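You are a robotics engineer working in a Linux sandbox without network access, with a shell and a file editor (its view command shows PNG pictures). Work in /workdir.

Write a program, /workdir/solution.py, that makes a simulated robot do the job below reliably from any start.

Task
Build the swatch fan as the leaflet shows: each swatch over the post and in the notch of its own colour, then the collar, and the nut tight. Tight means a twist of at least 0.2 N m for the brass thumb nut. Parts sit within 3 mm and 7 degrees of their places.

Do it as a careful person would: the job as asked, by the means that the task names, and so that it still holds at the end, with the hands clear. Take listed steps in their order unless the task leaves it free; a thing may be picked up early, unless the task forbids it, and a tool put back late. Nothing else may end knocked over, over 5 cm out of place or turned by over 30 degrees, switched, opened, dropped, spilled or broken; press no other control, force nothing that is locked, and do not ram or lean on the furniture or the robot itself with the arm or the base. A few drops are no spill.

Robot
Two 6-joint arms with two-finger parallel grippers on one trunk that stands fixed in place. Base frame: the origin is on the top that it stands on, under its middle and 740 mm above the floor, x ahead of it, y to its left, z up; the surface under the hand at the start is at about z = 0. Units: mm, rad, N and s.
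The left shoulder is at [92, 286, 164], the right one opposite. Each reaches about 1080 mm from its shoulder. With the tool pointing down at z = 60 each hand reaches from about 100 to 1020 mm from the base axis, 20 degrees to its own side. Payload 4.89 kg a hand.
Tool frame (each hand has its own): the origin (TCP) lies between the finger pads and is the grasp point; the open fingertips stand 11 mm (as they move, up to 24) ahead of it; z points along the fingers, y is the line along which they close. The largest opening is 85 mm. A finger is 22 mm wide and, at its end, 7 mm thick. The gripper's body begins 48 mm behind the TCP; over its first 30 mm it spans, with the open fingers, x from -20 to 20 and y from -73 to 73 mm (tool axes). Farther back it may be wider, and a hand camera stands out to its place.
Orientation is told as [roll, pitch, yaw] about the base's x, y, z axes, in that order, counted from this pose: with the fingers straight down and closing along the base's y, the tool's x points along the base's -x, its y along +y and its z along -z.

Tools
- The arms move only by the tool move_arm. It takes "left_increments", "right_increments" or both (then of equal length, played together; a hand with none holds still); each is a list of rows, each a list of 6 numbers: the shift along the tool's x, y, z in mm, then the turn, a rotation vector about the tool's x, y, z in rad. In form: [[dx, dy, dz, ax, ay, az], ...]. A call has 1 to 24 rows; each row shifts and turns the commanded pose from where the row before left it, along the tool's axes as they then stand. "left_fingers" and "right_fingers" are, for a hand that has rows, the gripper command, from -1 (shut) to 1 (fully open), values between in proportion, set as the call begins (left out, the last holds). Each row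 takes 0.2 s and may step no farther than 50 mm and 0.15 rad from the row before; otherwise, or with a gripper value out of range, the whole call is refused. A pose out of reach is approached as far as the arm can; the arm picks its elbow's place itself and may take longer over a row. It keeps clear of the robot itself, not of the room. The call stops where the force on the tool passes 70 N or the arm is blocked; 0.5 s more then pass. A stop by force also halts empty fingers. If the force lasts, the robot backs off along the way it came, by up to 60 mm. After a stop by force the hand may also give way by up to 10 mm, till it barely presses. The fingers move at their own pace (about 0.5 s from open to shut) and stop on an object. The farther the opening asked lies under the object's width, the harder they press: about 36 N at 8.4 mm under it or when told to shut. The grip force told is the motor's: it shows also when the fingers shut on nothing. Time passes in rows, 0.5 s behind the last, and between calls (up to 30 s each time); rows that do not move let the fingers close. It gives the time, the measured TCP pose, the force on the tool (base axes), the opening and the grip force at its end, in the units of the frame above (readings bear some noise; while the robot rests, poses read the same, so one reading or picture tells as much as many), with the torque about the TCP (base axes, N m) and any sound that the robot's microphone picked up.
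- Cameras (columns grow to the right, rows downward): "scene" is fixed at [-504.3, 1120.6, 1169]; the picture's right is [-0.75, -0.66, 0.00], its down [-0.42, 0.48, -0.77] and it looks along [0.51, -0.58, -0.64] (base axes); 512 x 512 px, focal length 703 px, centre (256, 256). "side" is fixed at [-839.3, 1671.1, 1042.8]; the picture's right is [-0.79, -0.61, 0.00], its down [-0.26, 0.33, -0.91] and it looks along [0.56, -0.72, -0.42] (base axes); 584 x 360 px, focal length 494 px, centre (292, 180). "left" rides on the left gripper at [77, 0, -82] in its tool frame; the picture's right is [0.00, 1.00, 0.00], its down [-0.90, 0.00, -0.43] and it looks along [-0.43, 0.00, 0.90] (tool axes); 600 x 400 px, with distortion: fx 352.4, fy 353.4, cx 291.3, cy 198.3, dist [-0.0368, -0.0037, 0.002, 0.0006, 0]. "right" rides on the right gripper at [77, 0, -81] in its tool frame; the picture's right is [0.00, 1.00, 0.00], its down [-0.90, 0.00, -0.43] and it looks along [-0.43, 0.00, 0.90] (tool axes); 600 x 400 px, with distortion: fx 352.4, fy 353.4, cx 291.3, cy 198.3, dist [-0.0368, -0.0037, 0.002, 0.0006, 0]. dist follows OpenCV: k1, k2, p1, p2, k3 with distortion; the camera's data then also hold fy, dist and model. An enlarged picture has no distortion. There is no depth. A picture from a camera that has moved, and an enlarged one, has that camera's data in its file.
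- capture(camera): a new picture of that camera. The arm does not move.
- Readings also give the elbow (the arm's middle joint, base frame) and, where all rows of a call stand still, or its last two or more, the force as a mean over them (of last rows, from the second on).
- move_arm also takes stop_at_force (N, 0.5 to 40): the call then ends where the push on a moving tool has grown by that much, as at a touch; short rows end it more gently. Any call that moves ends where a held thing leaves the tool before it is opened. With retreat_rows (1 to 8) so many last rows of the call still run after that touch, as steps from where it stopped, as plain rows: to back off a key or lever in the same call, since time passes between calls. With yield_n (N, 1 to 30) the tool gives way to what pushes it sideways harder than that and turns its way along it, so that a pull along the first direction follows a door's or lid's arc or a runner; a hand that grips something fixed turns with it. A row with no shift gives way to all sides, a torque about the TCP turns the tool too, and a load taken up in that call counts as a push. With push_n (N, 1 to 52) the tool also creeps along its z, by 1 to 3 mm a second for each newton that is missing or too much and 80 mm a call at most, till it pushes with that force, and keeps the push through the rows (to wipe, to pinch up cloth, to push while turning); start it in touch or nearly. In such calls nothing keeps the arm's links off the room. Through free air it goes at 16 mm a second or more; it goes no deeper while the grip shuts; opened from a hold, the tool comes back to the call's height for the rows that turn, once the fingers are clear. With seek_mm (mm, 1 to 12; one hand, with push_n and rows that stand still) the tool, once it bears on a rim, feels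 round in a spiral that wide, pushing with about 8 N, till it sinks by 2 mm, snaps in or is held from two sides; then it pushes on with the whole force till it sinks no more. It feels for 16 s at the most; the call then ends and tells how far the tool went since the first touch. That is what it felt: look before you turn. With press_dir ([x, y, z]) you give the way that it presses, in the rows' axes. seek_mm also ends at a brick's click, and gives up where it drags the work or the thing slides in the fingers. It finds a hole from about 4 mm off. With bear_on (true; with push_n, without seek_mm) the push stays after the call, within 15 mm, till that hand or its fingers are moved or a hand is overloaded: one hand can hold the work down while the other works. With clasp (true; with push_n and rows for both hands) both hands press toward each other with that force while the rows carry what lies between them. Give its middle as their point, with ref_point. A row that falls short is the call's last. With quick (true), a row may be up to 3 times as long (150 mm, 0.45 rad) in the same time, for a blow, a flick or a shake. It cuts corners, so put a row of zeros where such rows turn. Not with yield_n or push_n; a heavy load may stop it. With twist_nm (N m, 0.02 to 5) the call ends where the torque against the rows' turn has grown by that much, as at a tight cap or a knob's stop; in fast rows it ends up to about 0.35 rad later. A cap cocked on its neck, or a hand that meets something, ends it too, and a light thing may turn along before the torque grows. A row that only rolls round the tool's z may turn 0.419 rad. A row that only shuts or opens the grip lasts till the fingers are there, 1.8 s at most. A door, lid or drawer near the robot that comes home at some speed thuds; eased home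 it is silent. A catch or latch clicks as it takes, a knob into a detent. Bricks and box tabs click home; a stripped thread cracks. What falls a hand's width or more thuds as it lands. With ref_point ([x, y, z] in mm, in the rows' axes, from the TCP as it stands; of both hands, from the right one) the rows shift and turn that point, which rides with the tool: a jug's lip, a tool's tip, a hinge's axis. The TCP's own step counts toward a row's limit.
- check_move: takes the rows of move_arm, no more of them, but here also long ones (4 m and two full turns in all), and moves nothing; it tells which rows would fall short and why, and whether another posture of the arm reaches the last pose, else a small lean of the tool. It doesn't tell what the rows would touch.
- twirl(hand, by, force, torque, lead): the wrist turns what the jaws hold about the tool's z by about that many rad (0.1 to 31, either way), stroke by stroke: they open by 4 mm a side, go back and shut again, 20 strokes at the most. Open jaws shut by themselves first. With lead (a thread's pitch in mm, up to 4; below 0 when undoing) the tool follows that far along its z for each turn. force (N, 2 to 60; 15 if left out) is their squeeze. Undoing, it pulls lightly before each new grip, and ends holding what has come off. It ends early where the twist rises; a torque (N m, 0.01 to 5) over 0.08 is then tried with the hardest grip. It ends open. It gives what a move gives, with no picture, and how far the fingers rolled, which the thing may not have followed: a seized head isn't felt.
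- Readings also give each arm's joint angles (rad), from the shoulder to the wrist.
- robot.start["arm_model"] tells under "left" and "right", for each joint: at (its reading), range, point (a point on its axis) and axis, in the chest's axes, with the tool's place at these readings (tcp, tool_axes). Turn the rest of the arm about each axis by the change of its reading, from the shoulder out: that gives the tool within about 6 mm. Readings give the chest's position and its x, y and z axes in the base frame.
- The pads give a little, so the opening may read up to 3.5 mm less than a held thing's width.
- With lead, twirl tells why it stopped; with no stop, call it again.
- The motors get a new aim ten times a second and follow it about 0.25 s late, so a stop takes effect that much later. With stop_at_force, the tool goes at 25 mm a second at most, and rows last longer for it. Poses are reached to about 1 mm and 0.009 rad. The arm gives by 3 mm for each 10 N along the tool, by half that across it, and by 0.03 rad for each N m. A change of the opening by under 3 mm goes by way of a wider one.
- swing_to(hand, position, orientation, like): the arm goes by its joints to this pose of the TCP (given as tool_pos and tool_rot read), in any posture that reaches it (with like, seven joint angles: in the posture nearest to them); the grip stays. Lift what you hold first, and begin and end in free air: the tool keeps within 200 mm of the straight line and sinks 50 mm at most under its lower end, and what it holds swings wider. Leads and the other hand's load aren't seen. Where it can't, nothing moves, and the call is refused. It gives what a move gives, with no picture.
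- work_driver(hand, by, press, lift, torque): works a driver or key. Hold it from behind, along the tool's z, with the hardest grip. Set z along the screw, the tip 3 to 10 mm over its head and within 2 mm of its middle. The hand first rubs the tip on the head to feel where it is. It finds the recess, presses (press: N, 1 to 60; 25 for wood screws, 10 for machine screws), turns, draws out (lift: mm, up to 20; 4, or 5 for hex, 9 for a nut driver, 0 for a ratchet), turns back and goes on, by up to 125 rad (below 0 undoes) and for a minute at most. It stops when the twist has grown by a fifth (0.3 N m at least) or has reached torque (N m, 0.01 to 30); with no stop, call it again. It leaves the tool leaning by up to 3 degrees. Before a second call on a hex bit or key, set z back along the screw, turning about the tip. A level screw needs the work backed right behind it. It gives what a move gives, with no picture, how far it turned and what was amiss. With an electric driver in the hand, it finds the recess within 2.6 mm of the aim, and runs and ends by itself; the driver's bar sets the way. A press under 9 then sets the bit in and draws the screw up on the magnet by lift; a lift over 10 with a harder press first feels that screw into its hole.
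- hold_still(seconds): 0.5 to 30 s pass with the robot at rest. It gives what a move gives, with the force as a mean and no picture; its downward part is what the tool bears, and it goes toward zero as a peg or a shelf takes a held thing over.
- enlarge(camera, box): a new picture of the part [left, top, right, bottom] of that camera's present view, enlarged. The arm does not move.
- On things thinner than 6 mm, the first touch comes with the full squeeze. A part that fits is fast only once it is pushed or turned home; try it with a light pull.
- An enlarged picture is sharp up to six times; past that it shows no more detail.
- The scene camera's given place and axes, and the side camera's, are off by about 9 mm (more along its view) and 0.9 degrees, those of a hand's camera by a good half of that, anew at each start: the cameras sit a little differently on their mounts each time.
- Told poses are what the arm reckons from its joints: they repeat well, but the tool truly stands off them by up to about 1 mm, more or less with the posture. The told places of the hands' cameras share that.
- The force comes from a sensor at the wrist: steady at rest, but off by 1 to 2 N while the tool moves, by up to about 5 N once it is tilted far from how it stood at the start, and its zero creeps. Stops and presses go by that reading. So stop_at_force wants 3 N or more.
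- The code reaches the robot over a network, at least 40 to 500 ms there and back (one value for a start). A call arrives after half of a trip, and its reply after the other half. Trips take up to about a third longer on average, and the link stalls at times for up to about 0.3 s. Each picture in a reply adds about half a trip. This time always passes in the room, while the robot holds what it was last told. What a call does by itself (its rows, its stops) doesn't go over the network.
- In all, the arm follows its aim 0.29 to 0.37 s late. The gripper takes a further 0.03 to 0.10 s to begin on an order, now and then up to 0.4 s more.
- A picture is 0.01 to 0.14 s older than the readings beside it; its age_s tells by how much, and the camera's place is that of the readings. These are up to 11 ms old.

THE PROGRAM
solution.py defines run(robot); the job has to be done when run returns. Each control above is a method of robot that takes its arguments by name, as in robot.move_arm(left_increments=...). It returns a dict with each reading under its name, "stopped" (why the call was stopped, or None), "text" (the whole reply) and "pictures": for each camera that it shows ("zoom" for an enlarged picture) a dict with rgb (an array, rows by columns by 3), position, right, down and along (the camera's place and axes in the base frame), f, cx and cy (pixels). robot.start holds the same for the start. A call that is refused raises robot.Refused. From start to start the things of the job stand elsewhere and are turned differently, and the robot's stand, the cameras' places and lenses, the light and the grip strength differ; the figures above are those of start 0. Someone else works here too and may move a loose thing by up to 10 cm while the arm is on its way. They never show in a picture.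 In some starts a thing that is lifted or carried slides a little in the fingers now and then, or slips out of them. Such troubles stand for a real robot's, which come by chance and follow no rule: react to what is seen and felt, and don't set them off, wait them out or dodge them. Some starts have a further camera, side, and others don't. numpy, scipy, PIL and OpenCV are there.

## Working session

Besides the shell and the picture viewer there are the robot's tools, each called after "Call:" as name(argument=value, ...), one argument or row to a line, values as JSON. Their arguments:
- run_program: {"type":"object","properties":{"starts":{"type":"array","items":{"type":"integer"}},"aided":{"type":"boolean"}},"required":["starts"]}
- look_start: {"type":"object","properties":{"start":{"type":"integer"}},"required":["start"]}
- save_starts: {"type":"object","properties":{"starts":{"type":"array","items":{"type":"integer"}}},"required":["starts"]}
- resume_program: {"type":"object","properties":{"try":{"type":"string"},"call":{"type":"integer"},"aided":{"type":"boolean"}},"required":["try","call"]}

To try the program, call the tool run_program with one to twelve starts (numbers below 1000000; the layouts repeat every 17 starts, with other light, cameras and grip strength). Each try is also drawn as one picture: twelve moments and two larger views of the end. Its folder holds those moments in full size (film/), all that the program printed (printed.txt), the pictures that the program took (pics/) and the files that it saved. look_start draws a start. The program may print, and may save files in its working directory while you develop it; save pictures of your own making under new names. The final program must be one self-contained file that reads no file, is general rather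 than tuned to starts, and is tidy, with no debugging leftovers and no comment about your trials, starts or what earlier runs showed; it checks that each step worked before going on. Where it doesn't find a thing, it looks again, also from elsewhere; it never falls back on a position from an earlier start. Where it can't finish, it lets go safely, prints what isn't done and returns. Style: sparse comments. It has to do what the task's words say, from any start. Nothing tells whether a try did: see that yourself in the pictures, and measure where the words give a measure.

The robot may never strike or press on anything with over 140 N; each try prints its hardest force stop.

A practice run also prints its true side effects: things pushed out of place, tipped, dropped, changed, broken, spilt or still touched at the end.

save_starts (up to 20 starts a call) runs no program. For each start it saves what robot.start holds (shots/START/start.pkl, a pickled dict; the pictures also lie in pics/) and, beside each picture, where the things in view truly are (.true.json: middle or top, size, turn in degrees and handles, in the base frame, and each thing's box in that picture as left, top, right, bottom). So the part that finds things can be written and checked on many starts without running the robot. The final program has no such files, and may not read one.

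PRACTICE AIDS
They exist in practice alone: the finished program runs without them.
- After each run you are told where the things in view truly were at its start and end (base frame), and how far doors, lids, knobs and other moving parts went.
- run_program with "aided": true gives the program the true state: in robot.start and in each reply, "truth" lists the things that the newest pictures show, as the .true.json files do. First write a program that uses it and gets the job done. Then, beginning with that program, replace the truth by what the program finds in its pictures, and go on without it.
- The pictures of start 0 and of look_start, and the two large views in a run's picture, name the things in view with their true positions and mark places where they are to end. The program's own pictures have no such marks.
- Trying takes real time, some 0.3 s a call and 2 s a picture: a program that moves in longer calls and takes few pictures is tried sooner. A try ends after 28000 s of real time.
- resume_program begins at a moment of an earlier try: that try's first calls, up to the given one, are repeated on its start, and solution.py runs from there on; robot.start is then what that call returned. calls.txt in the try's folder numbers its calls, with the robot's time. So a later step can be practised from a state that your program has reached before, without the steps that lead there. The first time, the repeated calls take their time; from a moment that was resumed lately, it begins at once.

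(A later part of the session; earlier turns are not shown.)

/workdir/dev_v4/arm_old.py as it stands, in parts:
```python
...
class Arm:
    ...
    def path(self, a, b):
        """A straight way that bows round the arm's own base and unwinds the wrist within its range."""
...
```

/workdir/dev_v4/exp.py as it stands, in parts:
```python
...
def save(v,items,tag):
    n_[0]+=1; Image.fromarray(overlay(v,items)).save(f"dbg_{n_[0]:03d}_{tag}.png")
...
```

```bash
cd /workdir && cmp solution.py sol_clean_v1.py && wc -l solution.py && ls runs | tail -8 && ls runs/050_start85
```

```text
1638 solution.py
048_start84
049_start69
049_start80
050_start85
050_start88
050_start91
050_start94
050_start96
calls.txt
film
film.png
pics
printed.txt
solution.py
```

View /workdir/runs/050_start96/film.png

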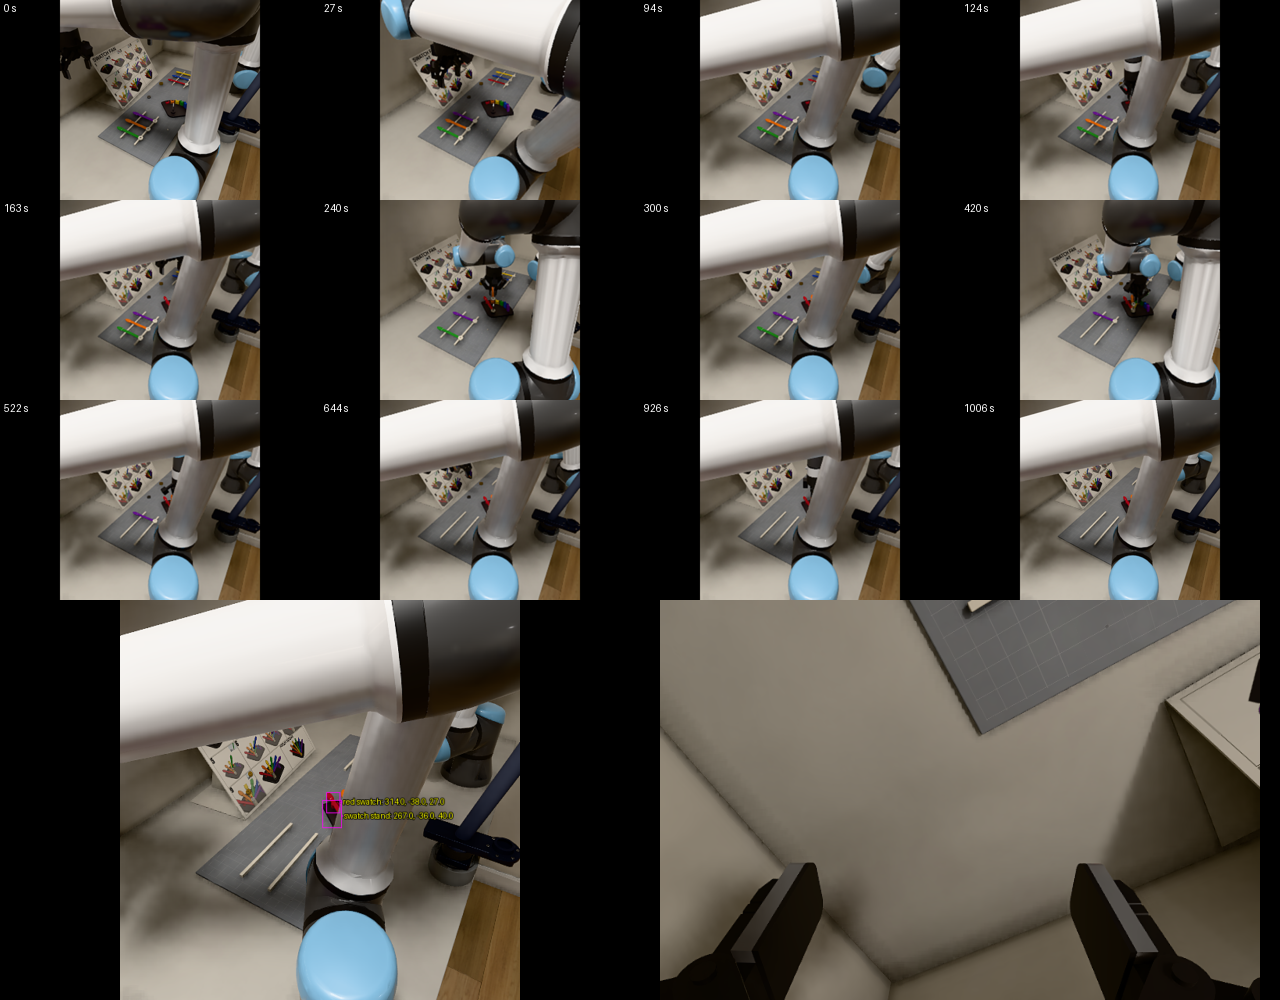

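```bash
cd /workdir && for s in 85 88 91 94 96; do echo == $s; ls runs/050_start$s/pics/*.png | tail -4; cat runs/050_start$s/printed.txt; done
```

```text
== 85
runs/050_start85/pics/582_zoom.png
runs/050_start85/pics/585_zoom.png
runs/050_start85/pics/588_zoom.png
runs/050_start85/pics/591_zoom.png
The fan is built, and the nut bore 0.30 N m.
== 88
runs/050_start88/pics/495_zoom.png
runs/050_start88/pics/499_zoom.png
runs/050_start88/pics/502_zoom.png
runs/050_start88/pics/505_zoom.png
The fan is built, and the nut bore 0.29 N m.
== 91
runs/050_start91/pics/460_zoom.png
runs/050_start91/pics/463_zoom.png
runs/050_start91/pics/466_zoom.png
runs/050_start91/pics/469_zoom.png
The fan is built, and the nut bore 0.31 N m.
== 94
runs/050_start94/pics/509_zoom.png
runs/050_start94/pics/513_zoom.png
runs/050_start94/pics/516_zoom.png
runs/050_start94/pics/520_zoom.png
The fan is built, and the nut bore 0.25 N m.
== 96
runs/050_start96/pics/466_zoom.png
runs/050_start96/pics/469_zoom.png
runs/050_start96/pics/472_zoom.png
runs/050_start96/pics/475_zoom.png
Trying again: the red swatch does not sit in its place.
The fan is built, and the nut bore 0.27 N m.
```

```bash
cd /workdir && cat > dev/ends.py <<'EOF'
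import sys, glob, os
from PIL import Image, ImageDraw
out, runs = sys.argv[1], sys.argv[2:]
W, H = 400, 300
sheet = Image.new('RGB', (W * 4, H * len(runs)))
for r, run in enumerate(runs):
    pics = sorted(glob.glob(run + '/pics/*.png'), key=lambda p: int(os.path.basename(p).split('_')[0]))[-4:]
    for c, p in enumerate(pics):
        im = Image.open(p).convert('RGB'); im.thumbnail((W, H))
        ImageDraw.Draw(im).text((4, 4), os.path.basename(run) + ' ' + os.path.basename(p), fill=(255, 255, 0))
        sheet.paste(im, (c * W, r * H))
sheet.save(out)
EOF
python3 dev/ends.py ends050.png runs/050_start85 runs/050_start88 runs/050_start91 runs/050_start94 runs/050_start96
```

```text
(no output)
```

View /workdir/ends050.png

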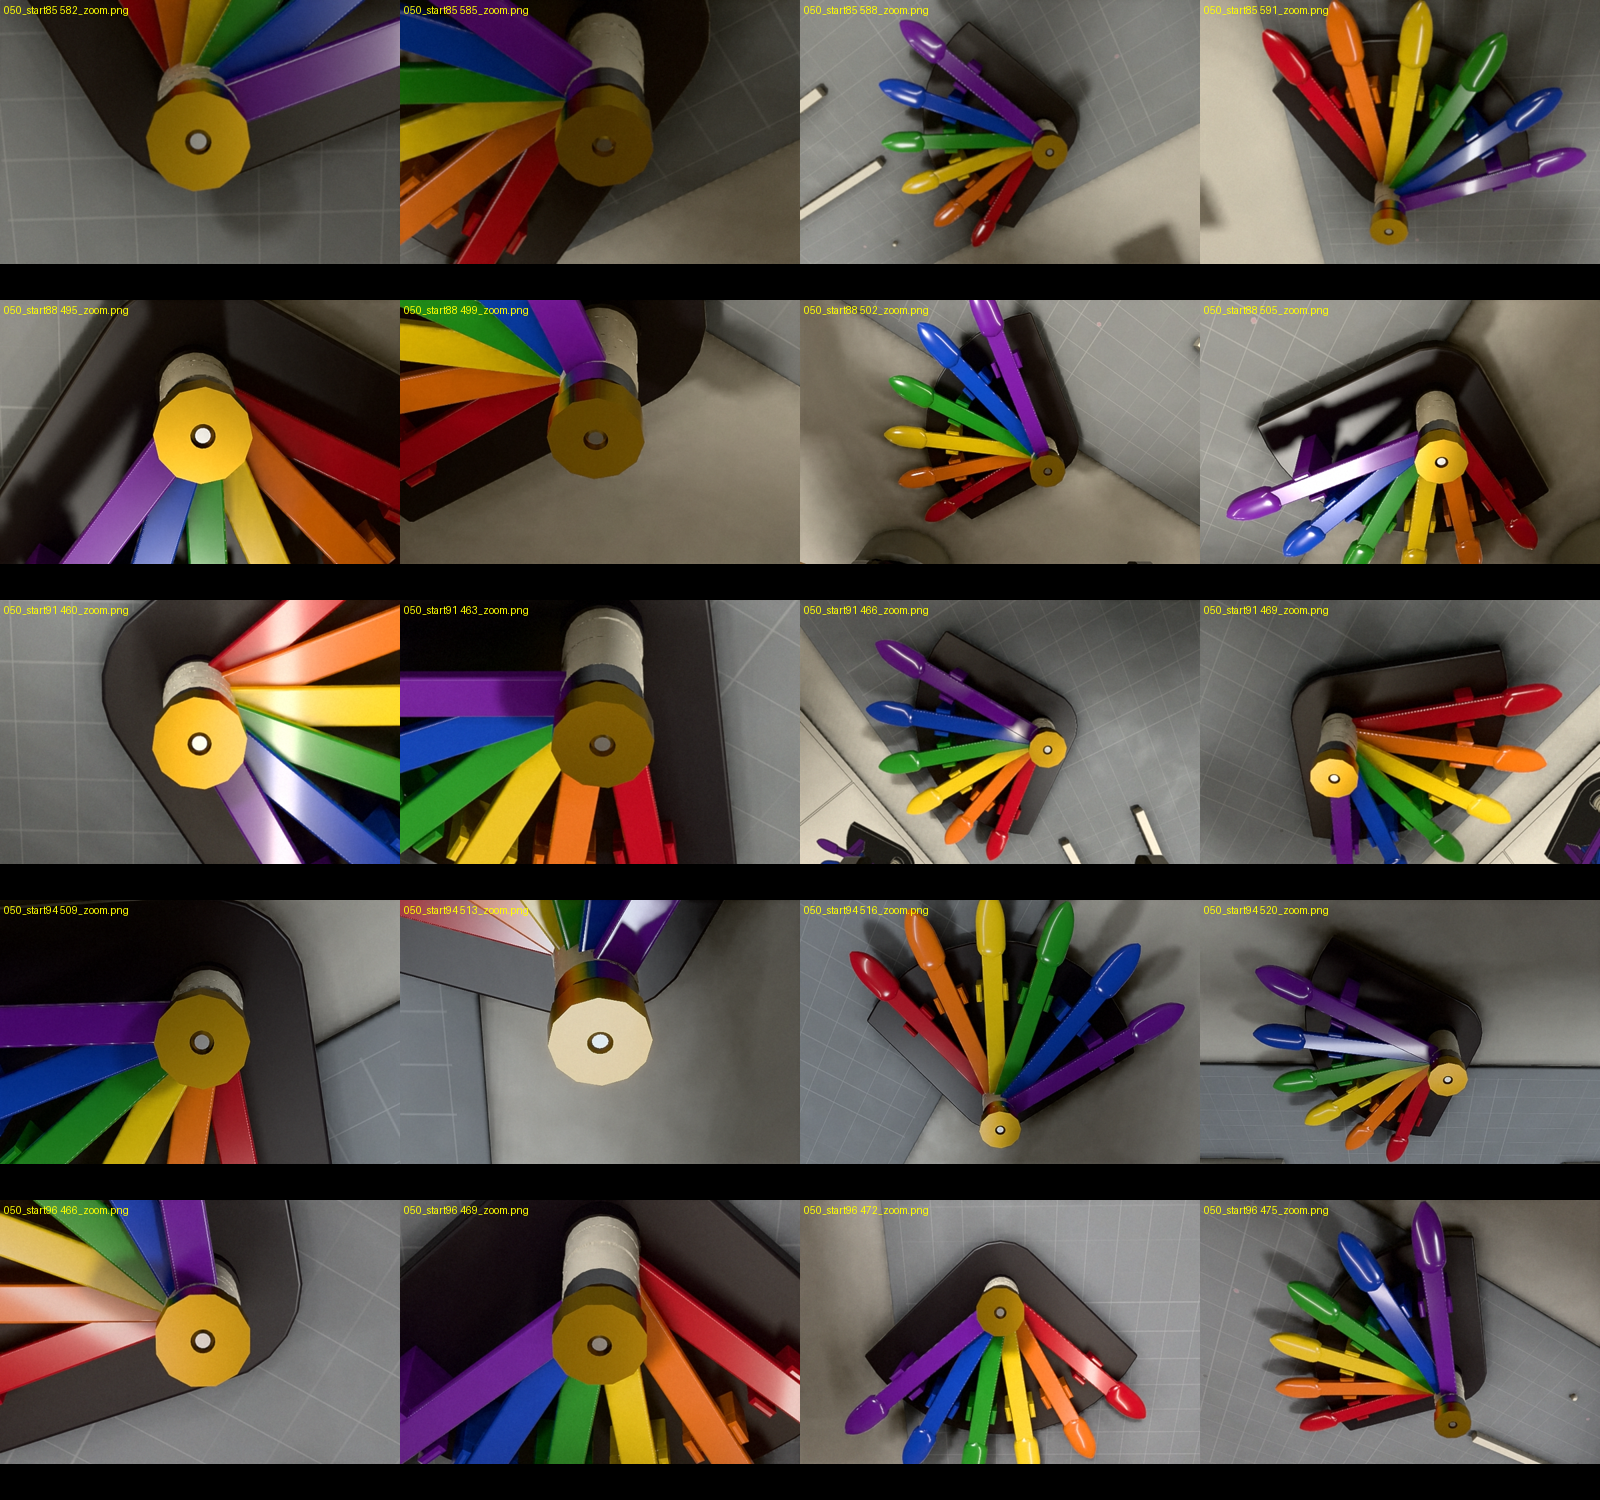

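Call:
run_program(
  starts=[86,92,99,100,101,223],
)

```text
start 86: the program ran to its end; ended at 1070 s after 447 calls; force stops 0; side effects: none; picture: runs/051_start86/film.png
truly, at the start (base frame, mm): swatch stand middle [404.0, -21.0, 40.0], turned 105.0 degrees; red swatch middle [374.0, -218.0, 18.0], turned -90.0 degrees; orange swatch middle [371.0, 222.0, 18.0], turned -90.0 degrees; yellow swatch middle [375.0, -338.0, 18.0], turned -90.0 degrees; green swatch middle [371.0, 282.0, 18.0], turned -90.0 degrees; blue swatch middle [375.0, -278.0, 18.0], turned -90.0 degrees; purple swatch middle [372.0, 162.0, 18.0], turned -90.0 degrees; steel collar middle [214.0, 26.0, 10.0], turned -146.0 degrees; brass thumb nut middle [207.0, -40.0, 13.0], turned 61.0 degrees; grey work board middle [342.0, -29.0, 8.0], turned -90.0 degrees; swatch fan leaflet middle [629.0, 39.0, 133.0], turned -89.0 degrees
truly, at the end (base frame, mm): swatch stand middle [404.0, -20.0, 40.0], turned 105.0 degrees; red swatch middle [413.0, -66.0, 27.0], turned 155.0 degrees; orange swatch middle [396.0, -54.0, 32.0], turned 135.0 degrees; yellow swatch middle [384.0, -37.0, 37.0], turned 115.0 degrees; green swatch middle [379.0, -16.0, 42.0], turned 95.0 degrees; blue swatch middle [381.0, 6.0, 47.0], turned 75.0 degrees; purple swatch middle [390.0, 25.0, 52.0], turned 54.0 degrees; steel collar middle [440.0, -11.0, 58.0], turned -115.0 degrees; brass thumb nut middle [440.0, -11.0, 68.0], turned 58.0 degrees; folded purple t-shirt middle [272.0, 758.0, 29.0], turned -89.0 degrees
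Trying again: the collar is no longer where it was.
The fan is built, and the nut bore 0.27 N m.

start 92: the program ran to its end; ended at 1251 s after 606 calls; force stops 0; side effects: none; picture: runs/051_start92/film.png
truly, at the start (base frame, mm): swatch stand middle [109.0, 187.0, 37.0], turned -74.0 degrees; red swatch middle [362.0, -60.0, 18.0], turned -90.0 degrees; orange swatch middle [360.0, 380.0, 18.0], turned -90.0 degrees; yellow swatch middle [362.0, -180.0, 18.0], turned -90.0 degrees; green swatch middle [360.0, 440.0, 18.0], turned -90.0 degrees; blue swatch middle [362.0, -120.0, 18.0], turned -90.0 degrees; purple swatch middle [361.0, 320.0, 18.0], turned -90.0 degrees; steel collar middle [281.0, 504.0, 10.0], turned 83.0 degrees; brass thumb nut middle [211.0, -121.0, 13.0], turned -29.0 degrees; folded purple t-shirt middle [272.0, 908.0, 29.0], turned -89.0 degrees; folded purple t-shirt middle [279.0, 911.0, 9.0], turned -91.0 degrees; swatch fan leaflet middle [619.0, 119.0, 133.0], turned -90.0 degrees; grey work board middle [330.0, 130.0, 8.0], turned -90.0 degrees
truly, at the end (base frame, mm): swatch stand middle [106.0, 188.0, 34.0], turned -77.0 degrees; red swatch middle [98.0, 234.0, 21.0], turned -27.0 degrees; orange swatch middle [115.0, 222.0, 26.0], turned -47.0 degrees; yellow swatch middle [126.0, 204.0, 31.0], turned -67.0 degrees; green swatch middle [131.0, 183.0, 36.0], turned -87.0 degrees; blue swatch middle [128.0, 162.0, 41.0], turned -108.0 degrees; purple swatch middle [118.0, 143.0, 46.0], turned -128.0 degrees; steel collar middle [70.0, 181.0, 52.0], turned -24.0 degrees; brass thumb nut middle [70.0, 180.0, 62.0], turned -38.0 degrees; swatch fan leaflet middle [619.0, 119.0, 133.0],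 turned -90.0 degrees
The fan is built, and the nut bore 0.24 N m.

start 99: the program ran to its end; ended at 1362 s after 704 calls; force stops 0; side effects: none; picture: runs/051_start99/film.png
truly, at the start (base frame, mm): swatch stand middle [85.0, 205.0, 38.0], turned -113.0 degrees; red swatch middle [301.0, -154.0, 18.0], turned -90.0 degrees; orange swatch middle [304.0, 286.0, 18.0], turned -90.0 degrees; yellow swatch middle [300.0, -274.0, 18.0], turned -90.0 degrees; green swatch middle [305.0, 346.0, 18.0], turned -90.0 degrees; blue swatch middle [301.0, -214.0, 18.0], turned -90.0 degrees; purple swatch middle [304.0, 226.0, 18.0], turned -90.0 degrees; steel collar middle [104.0, -31.0, 4.0], turned -65.0 degrees; brass thumb nut middle [337.0, -47.0, 13.0], turned -54.0 degrees; swatch fan leaflet middle [543.0, 6.0, 133.0], turned -91.0 degrees; grey work board middle [272.0, 37.0, 8.0], turned -90.0 degrees
truly, at the end (base frame, mm): swatch stand middle [81.0, 204.0, 38.0], turned -113.0 degrees; red swatch middle [102.0, 247.0, 26.0], turned -62.0 degrees; orange swatch middle [108.0, 226.0, 31.0], turned -82.0 degrees; yellow swatch middle [107.0, 205.0, 36.0], turned -103.0 degrees; green swatch middle [98.0, 185.0, 41.0], turned -123.0 degrees; blue swatch middle [84.0, 170.0, 45.0], turned -143.0 degrees; purple swatch middle [64.0, 160.0, 49.0], turned -163.0 degrees; steel collar middle [47.0, 219.0, 54.0], turned 45.0 degrees; brass thumb nut middle [46.0, 218.0, 64.0], turned -166.0 degrees; swatch fan leaflet middle [543.0, 6.0, 133.0], turned -91.0 degrees
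Trying again: the fingers met something beside the collar.
The fan is built, and the nut bore 0.29 N m.

start 100: the program ran to its end; ended at 1348 s after 654 calls; force stops 0; side effects: none; picture: runs/051_start100/film.png
truly, at the start (base frame, mm): swatch stand middle [154.0, -112.0, 40.0], turned 9.0 degrees; red swatch middle [344.0, -232.0, 18.0], turned -90.0 degrees; orange swatch middle [344.0, 208.0, 18.0], turned -90.0 degrees; yellow swatch middle [344.0, -352.0, 18.0], turned -90.0 degrees; green swatch middle [343.0, 268.0, 18.0], turned -90.0 degrees; blue swatch middle [344.0, -292.0, 18.0], turned -90.0 degrees; purple swatch middle [344.0, 148.0, 18.0], turned -90.0 degrees; steel collar middle [363.0, 344.0, 10.0], turned -60.0 degrees; brass thumb nut middle [242.0, -363.0, 13.0], turned 71.0 degrees; swatch fan leaflet middle [579.0, -46.0, 133.0], turned -89.0 degrees
truly, at the end (base frame, mm): swatch stand middle [153.0, -109.0, 39.0], turned 5.0 degrees; red swatch middle [107.0, -110.0, 24.0], turned 55.0 degrees; orange swatch middle [122.0, -95.0, 30.0], turned 35.0 degrees; yellow swatch middle [141.0, -86.0, 36.0], turned 14.0 degrees; green swatch middle [162.0, -85.0, 42.0], turned -5.0 degrees; blue swatch middle [182.0, -90.0, 48.0], turned -26.0 degrees; purple swatch middle [199.0, -103.0, 54.0], turned -46.0 degrees; steel collar middle [155.0, -146.0, 57.0], turned -92.0 degrees; brass thumb nut middle [155.0, -145.0, 68.0], turned 71.0 degrees; folded purple t-shirt middle [222.0, 758.0, 29.0], turned -89.0 degrees
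The fan is built, and the nut bore 0.27 N m.

start 101: the program ran to its end; ended at 1108 s after 449 calls; force stops 0; side effects: none; picture: runs/051_start101/film.png
truly, at the start (base frame, mm): swatch stand middle [365.0, -69.0, 40.0], turned -179.0 degrees; red swatch middle [405.0, -273.0, 18.0], turned -90.0 degrees; orange swatch middle [403.0, 167.0, 18.0], turned -90.0 degrees; yellow swatch middle [405.0, -393.0, 18.0], turned -90.0 degrees; green swatch middle [402.0, 227.0, 18.0], turned -90.0 degrees; blue swatch middle [405.0, -333.0, 18.0], turned -90.0 degrees; purple swatch middle [403.0, 107.0, 18.0], turned -90.0 degrees; steel collar middle [409.0, 327.0, 4.0], turned 14.0 degrees; brass thumb nut middle [174.0, -41.0, 7.0], turned -172.0 degrees; swatch fan leaflet middle [638.0, -65.0, 133.0], turned -91.0 degrees; grey work board middle [373.0, -83.0, 8.0], turned -90.0 degrees
truly, at the end (base frame, mm): swatch stand middle [365.0, -66.0, 40.0], turned -179.0 degrees; red swatch middle [413.0, -68.0, 27.0], turned -129.0 degrees; orange swatch middle [397.0, -82.0, 32.0], turned -149.0 degrees; yellow swatch middle [377.0, -89.0, 37.0], turned -169.0 degrees; green swatch middle [356.0, -89.0, 42.0], turned 171.0 degrees; blue swatch middle [335.0, -82.0, 47.0], turned 150.0 degrees; purple swatch middle [319.0, -68.0, 52.0], turned 130.0 degrees; steel collar middle [365.0, -29.0, 58.0], turned -8.0 degrees; brass thumb nut middle [365.0, -29.0, 68.0], turned -170.0 degrees; folded purple t-shirt middle [272.0, 708.0, 29.0], turned -89.0 degrees
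Trying again: the collar is no longer where it was.
The fan is built, and the nut bore 0.27 N m.

start 223: the program ran to its end; ended at 1187 s after 537 calls; force stops 0; side effects: none; picture: runs/051_start223/film.png
truly, at the start (base frame, mm): swatch stand middle [145.0, -743.0, 38.0], turned -19.0 degrees; red swatch middle [358.0, -880.0, 18.0], turned -93.0 degrees; orange swatch middle [378.0, -441.0, 18.0], turned -93.0 degrees; yellow swatch middle [353.0, -1000.0, 18.0], turned -93.0 degrees; green swatch middle [381.0, -381.0, 18.0], turned -93.0 degrees; blue swatch middle [355.0, -940.0, 18.0], turned -93.0 degrees; purple swatch middle [376.0, -501.0, 18.0], turned -93.0 degrees; steel collar middle [403.0, -324.0, 10.0], turned 63.0 degrees; brass thumb nut middle [358.0, -596.0, 13.0], turned 44.0 degrees; folded purple t-shirt middle [272.0, 108.0, 29.0], turned -89.0 degrees; folded purple t-shirt middle [279.0, 111.0, 9.0], turned -91.0 degrees; grey work board middle [336.0, -689.0, 8.0], turned -93.0 degrees
truly, at the end (base frame, mm): swatch stand middle [141.0, -745.0, 38.0], turned -22.0 degrees; red swatch middle [99.0, -724.0, 23.0], turned 28.0 degrees; orange swatch middle [119.0, -718.0, 29.0], turned 8.0 degrees; yellow swatch middle [140.0, -719.0, 35.0], turned -12.0 degrees; green swatch middle [159.0, -727.0, 41.0], turned -32.0 degrees; blue swatch middle [174.0, -741.0, 47.0], turned -53.0 degrees; purple swatch middle [184.0, -761.0, 52.0], turned -73.0 degrees; steel collar middle [126.0, -778.0, 55.0], turned 1.0 degrees; brass thumb nut middle [126.0, -778.0, 66.0], turned -42.0 degrees; swatch fan leaflet middle [621.0, -704.0, 133.0], turned -90.0 degrees; grey work board middle [336.0, -689.0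, 8.0], turned -93.0 degrees; folded purple t-shirt middle [272.0, 108.0, 29.0], turned -89.0 degrees; folded purple t-shirt middle [279.0, 111.0, 9.0], turned -91.0 degrees
Trying again: the orange swatch slipped out of the fingers.
The fan is built, and the nut bore 0.25 N m.
```

```bash
cd /workdir && python3 dev/ends.py ends051.png runs/051_start86 runs/051_start92 runs/051_start99 runs/051_start100 runs/051_start101 runs/051_start223 && cat runs/051_start92/calls.txt | tail -60 | cut -c1-220
```

```text
547 1139.2 s move_arm
548 1141.0 s move_arm
549 1142.7 s move_arm
550 1144.5 s move_arm
551 1146.2 s move_arm
552 1147.9 s move_arm
553 1149.6 s move_arm
554 1151.4 s move_arm
555 1153.1 s move_arm
556 1154.9 s move_arm
557 1156.6 s move_arm
558 1158.3 s move_arm
559 1160.1 s move_arm
560 1161.8 s move_arm
561 1163.5 s move_arm
562 1165.3 s move_arm
563 1167.0 s move_arm
564 1168.8 s move_arm
565 1170.5 s move_arm
566 1172.2 s move_arm
567 1174.0 s move_arm
568 1175.7 s move_arm
569 1177.4 s move_arm
570 1179.2 s move_arm
571 1180.9 s move_arm
572 1182.6 s move_arm
573 1184.3 s move_arm
574 1186.1 s move_arm
575 1187.8 s move_arm
576 1189.5 s move_arm
577 1191.3 s move_arm
578 1193.0 s move_arm
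579 1194.7 s move_arm
580 1196.5 s move_arm
581 1198.2 s move_arm
582 1199.9 s move_arm
583 1201.7 s move_arm
584 1203.4 s move_arm
585 1205.1 s move_arm
586 1206.8 s move_arm
587 1208.8 s move_arm
588 1210.7 s move_arm
589 1210.9 s check_move
590 1213.6 s move_arm
591 1215.3 s move_arm
592 1215.4 s enlarge
593 1215.7 s check_move
594 1221.3 s move_arm
595 1223.8 s move_arm
596 1223.9 s enlarge
597 1224.5 s check_move
598 1229.8 s move_arm
599 1229.9 s enlarge
600 1232.5 s check_move
601 1238.0 s move_arm
602 1239.6 s move_arm
603 1239.6 s enlarge
604 1244.4 s check_move
605 1249.9 s move_arm
606 1250.9 s move_arm
```

View /workdir/ends051.png

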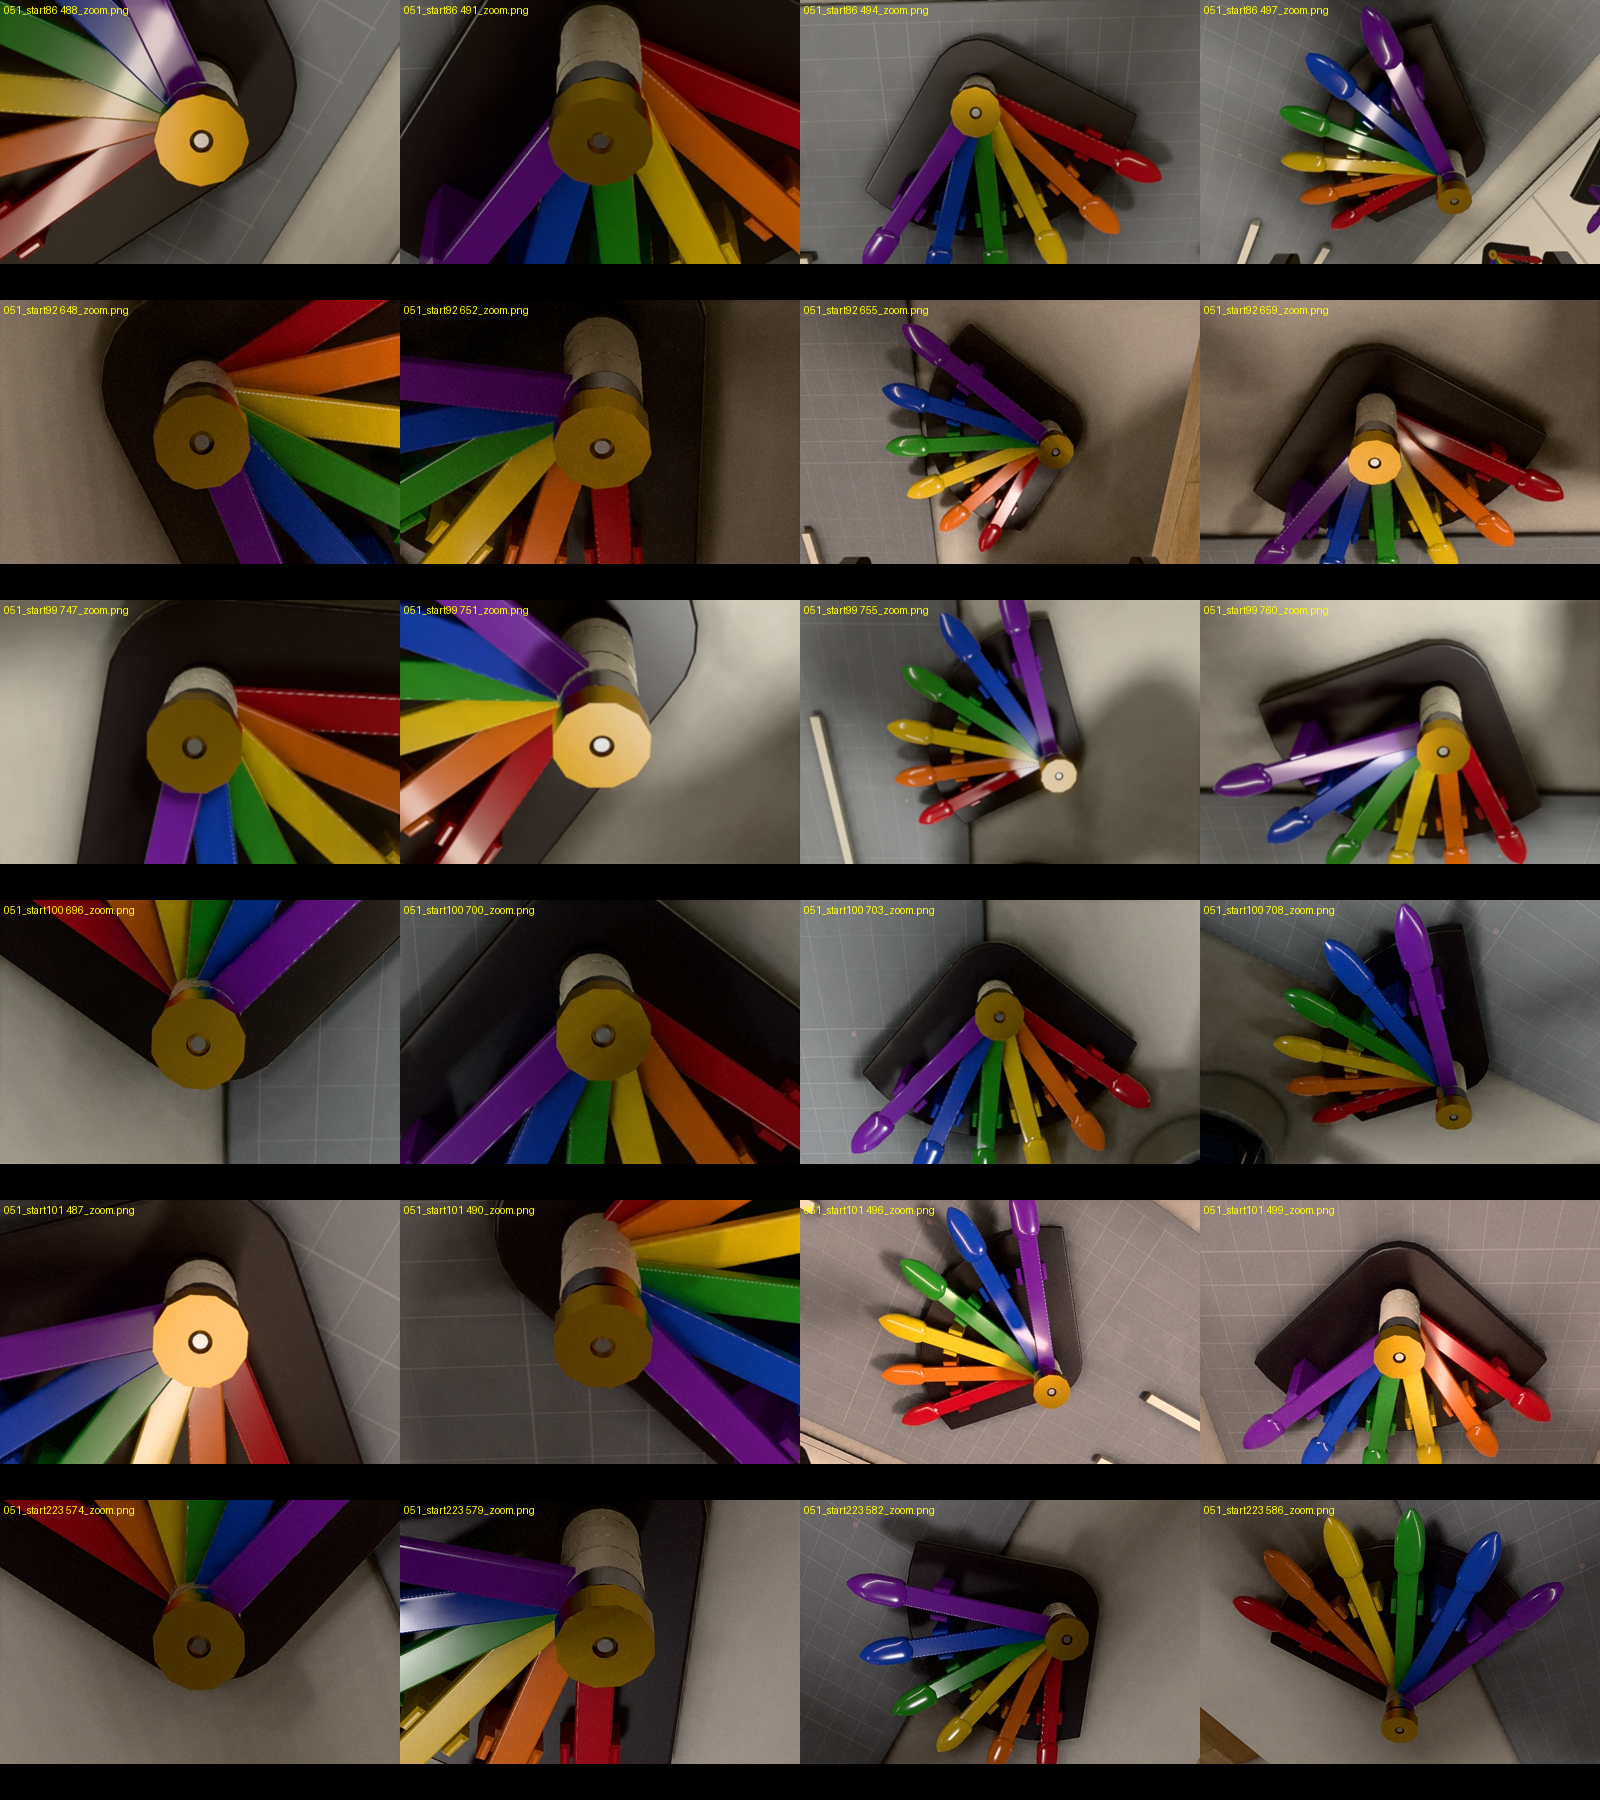

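```bash
cd /workdir && grep -n "def \|^class " solution.py | sed -n 1,200p | awk -F: '{printf "%s:%s\n",$1,$2}' | cut -c1-110 | tail -70
```

```text
1024:    def width(self, grip)
1027:    def hold(self, T)
1032:    def grips(self, T, *leans)
1040:    def sits(self, off)
1045:class Washer(Part)
1051:    def __init__(self, name, model, height)
1055:    def resembles(self, views, T)
1059:    def width(self, grip)
1062:    def hold(self, T)
1067:    def stances(self, leans, place, z)
1070:    def brass(self, views, T)
1074:    def spot(self, views, allowed, taken, anyhow=True)
1085:    def guesses(self, views)
1093:    def sits(self, off)
1097:class Collar(Washer)
1102:    def __init__(self)
1106:class Nut(Washer)
1112:    def __init__(self)
1115:    def which_way_up(self, views, T, quality, refine)
1122:class Job
1123:    def __init__(self, robot)
1131:    def known(self, *without)
1134:    def scene(self, *without)
1141:    def bound(self)
1152:    def within(self, p)
1155:    def use(self, arm, anew=False)
1159:    def by_handiness(self, y)
1162:    def draw_back(self)
1168:    def look_over(self, y, across=False)
1184:    def explore(self)
1201:    def survey(self, across)
1206:    def find(self, thing, views)
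1215:    def hubs(self)
1218:    def face(self, thing, unlike=None, only=None)
1232:    def inspect(self, thing, unlike=None)
1266:    def align(self, arm)
1273:    def at_post(self, part)
1276:    def seated(self, part)
1279:    def locate(self, thing)
1292:    def way_in(self, part, held, yaw)
1301:    def way_over(self, held, spot)
1311:    def ways(self, arm, part, held)
1327:    def way(self, arm, part, held, spare=0)
1330:    def clearance(self, scene, tool, width, floor)
1334:    def choices(self, part, T, *leans)
1340:    def leads_on(self, arm, part, T, grip)
1343:    def plan(self, part, *leans)
1364:    def hover(self, part, grip, back=30.0)
1367:    def approach(self, part, *leans)
1387:    def pick(self, part)
1399:    def sight(self, arm, part)
1423:    def thread(self, arm, part, yaw)
1428:        def at(z, x=0.0, y=0.0, spin=0.0)
1449:    def let_go(self, arm, T)
1455:    def lower(self, arm, below)
1459:    def spots(self, part, behind=0)
1473:    def rests(self, arm, spot, most)
1487:    def set_down(self, arm)
1492:        def promising(i)
1508:    def turn_over(self, arm, way)
1515:    def deliver(self, arm, part)
1532:    def recover(self)
1536:    def mount(self, part)
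1560:    def at_nut(self)
1567:    def screw(self)
1585:    def tighten(self)
1600:    def review(self)
1606:    def build(self)
1621:    def stand_down(self)
1631:def run(robot)
```

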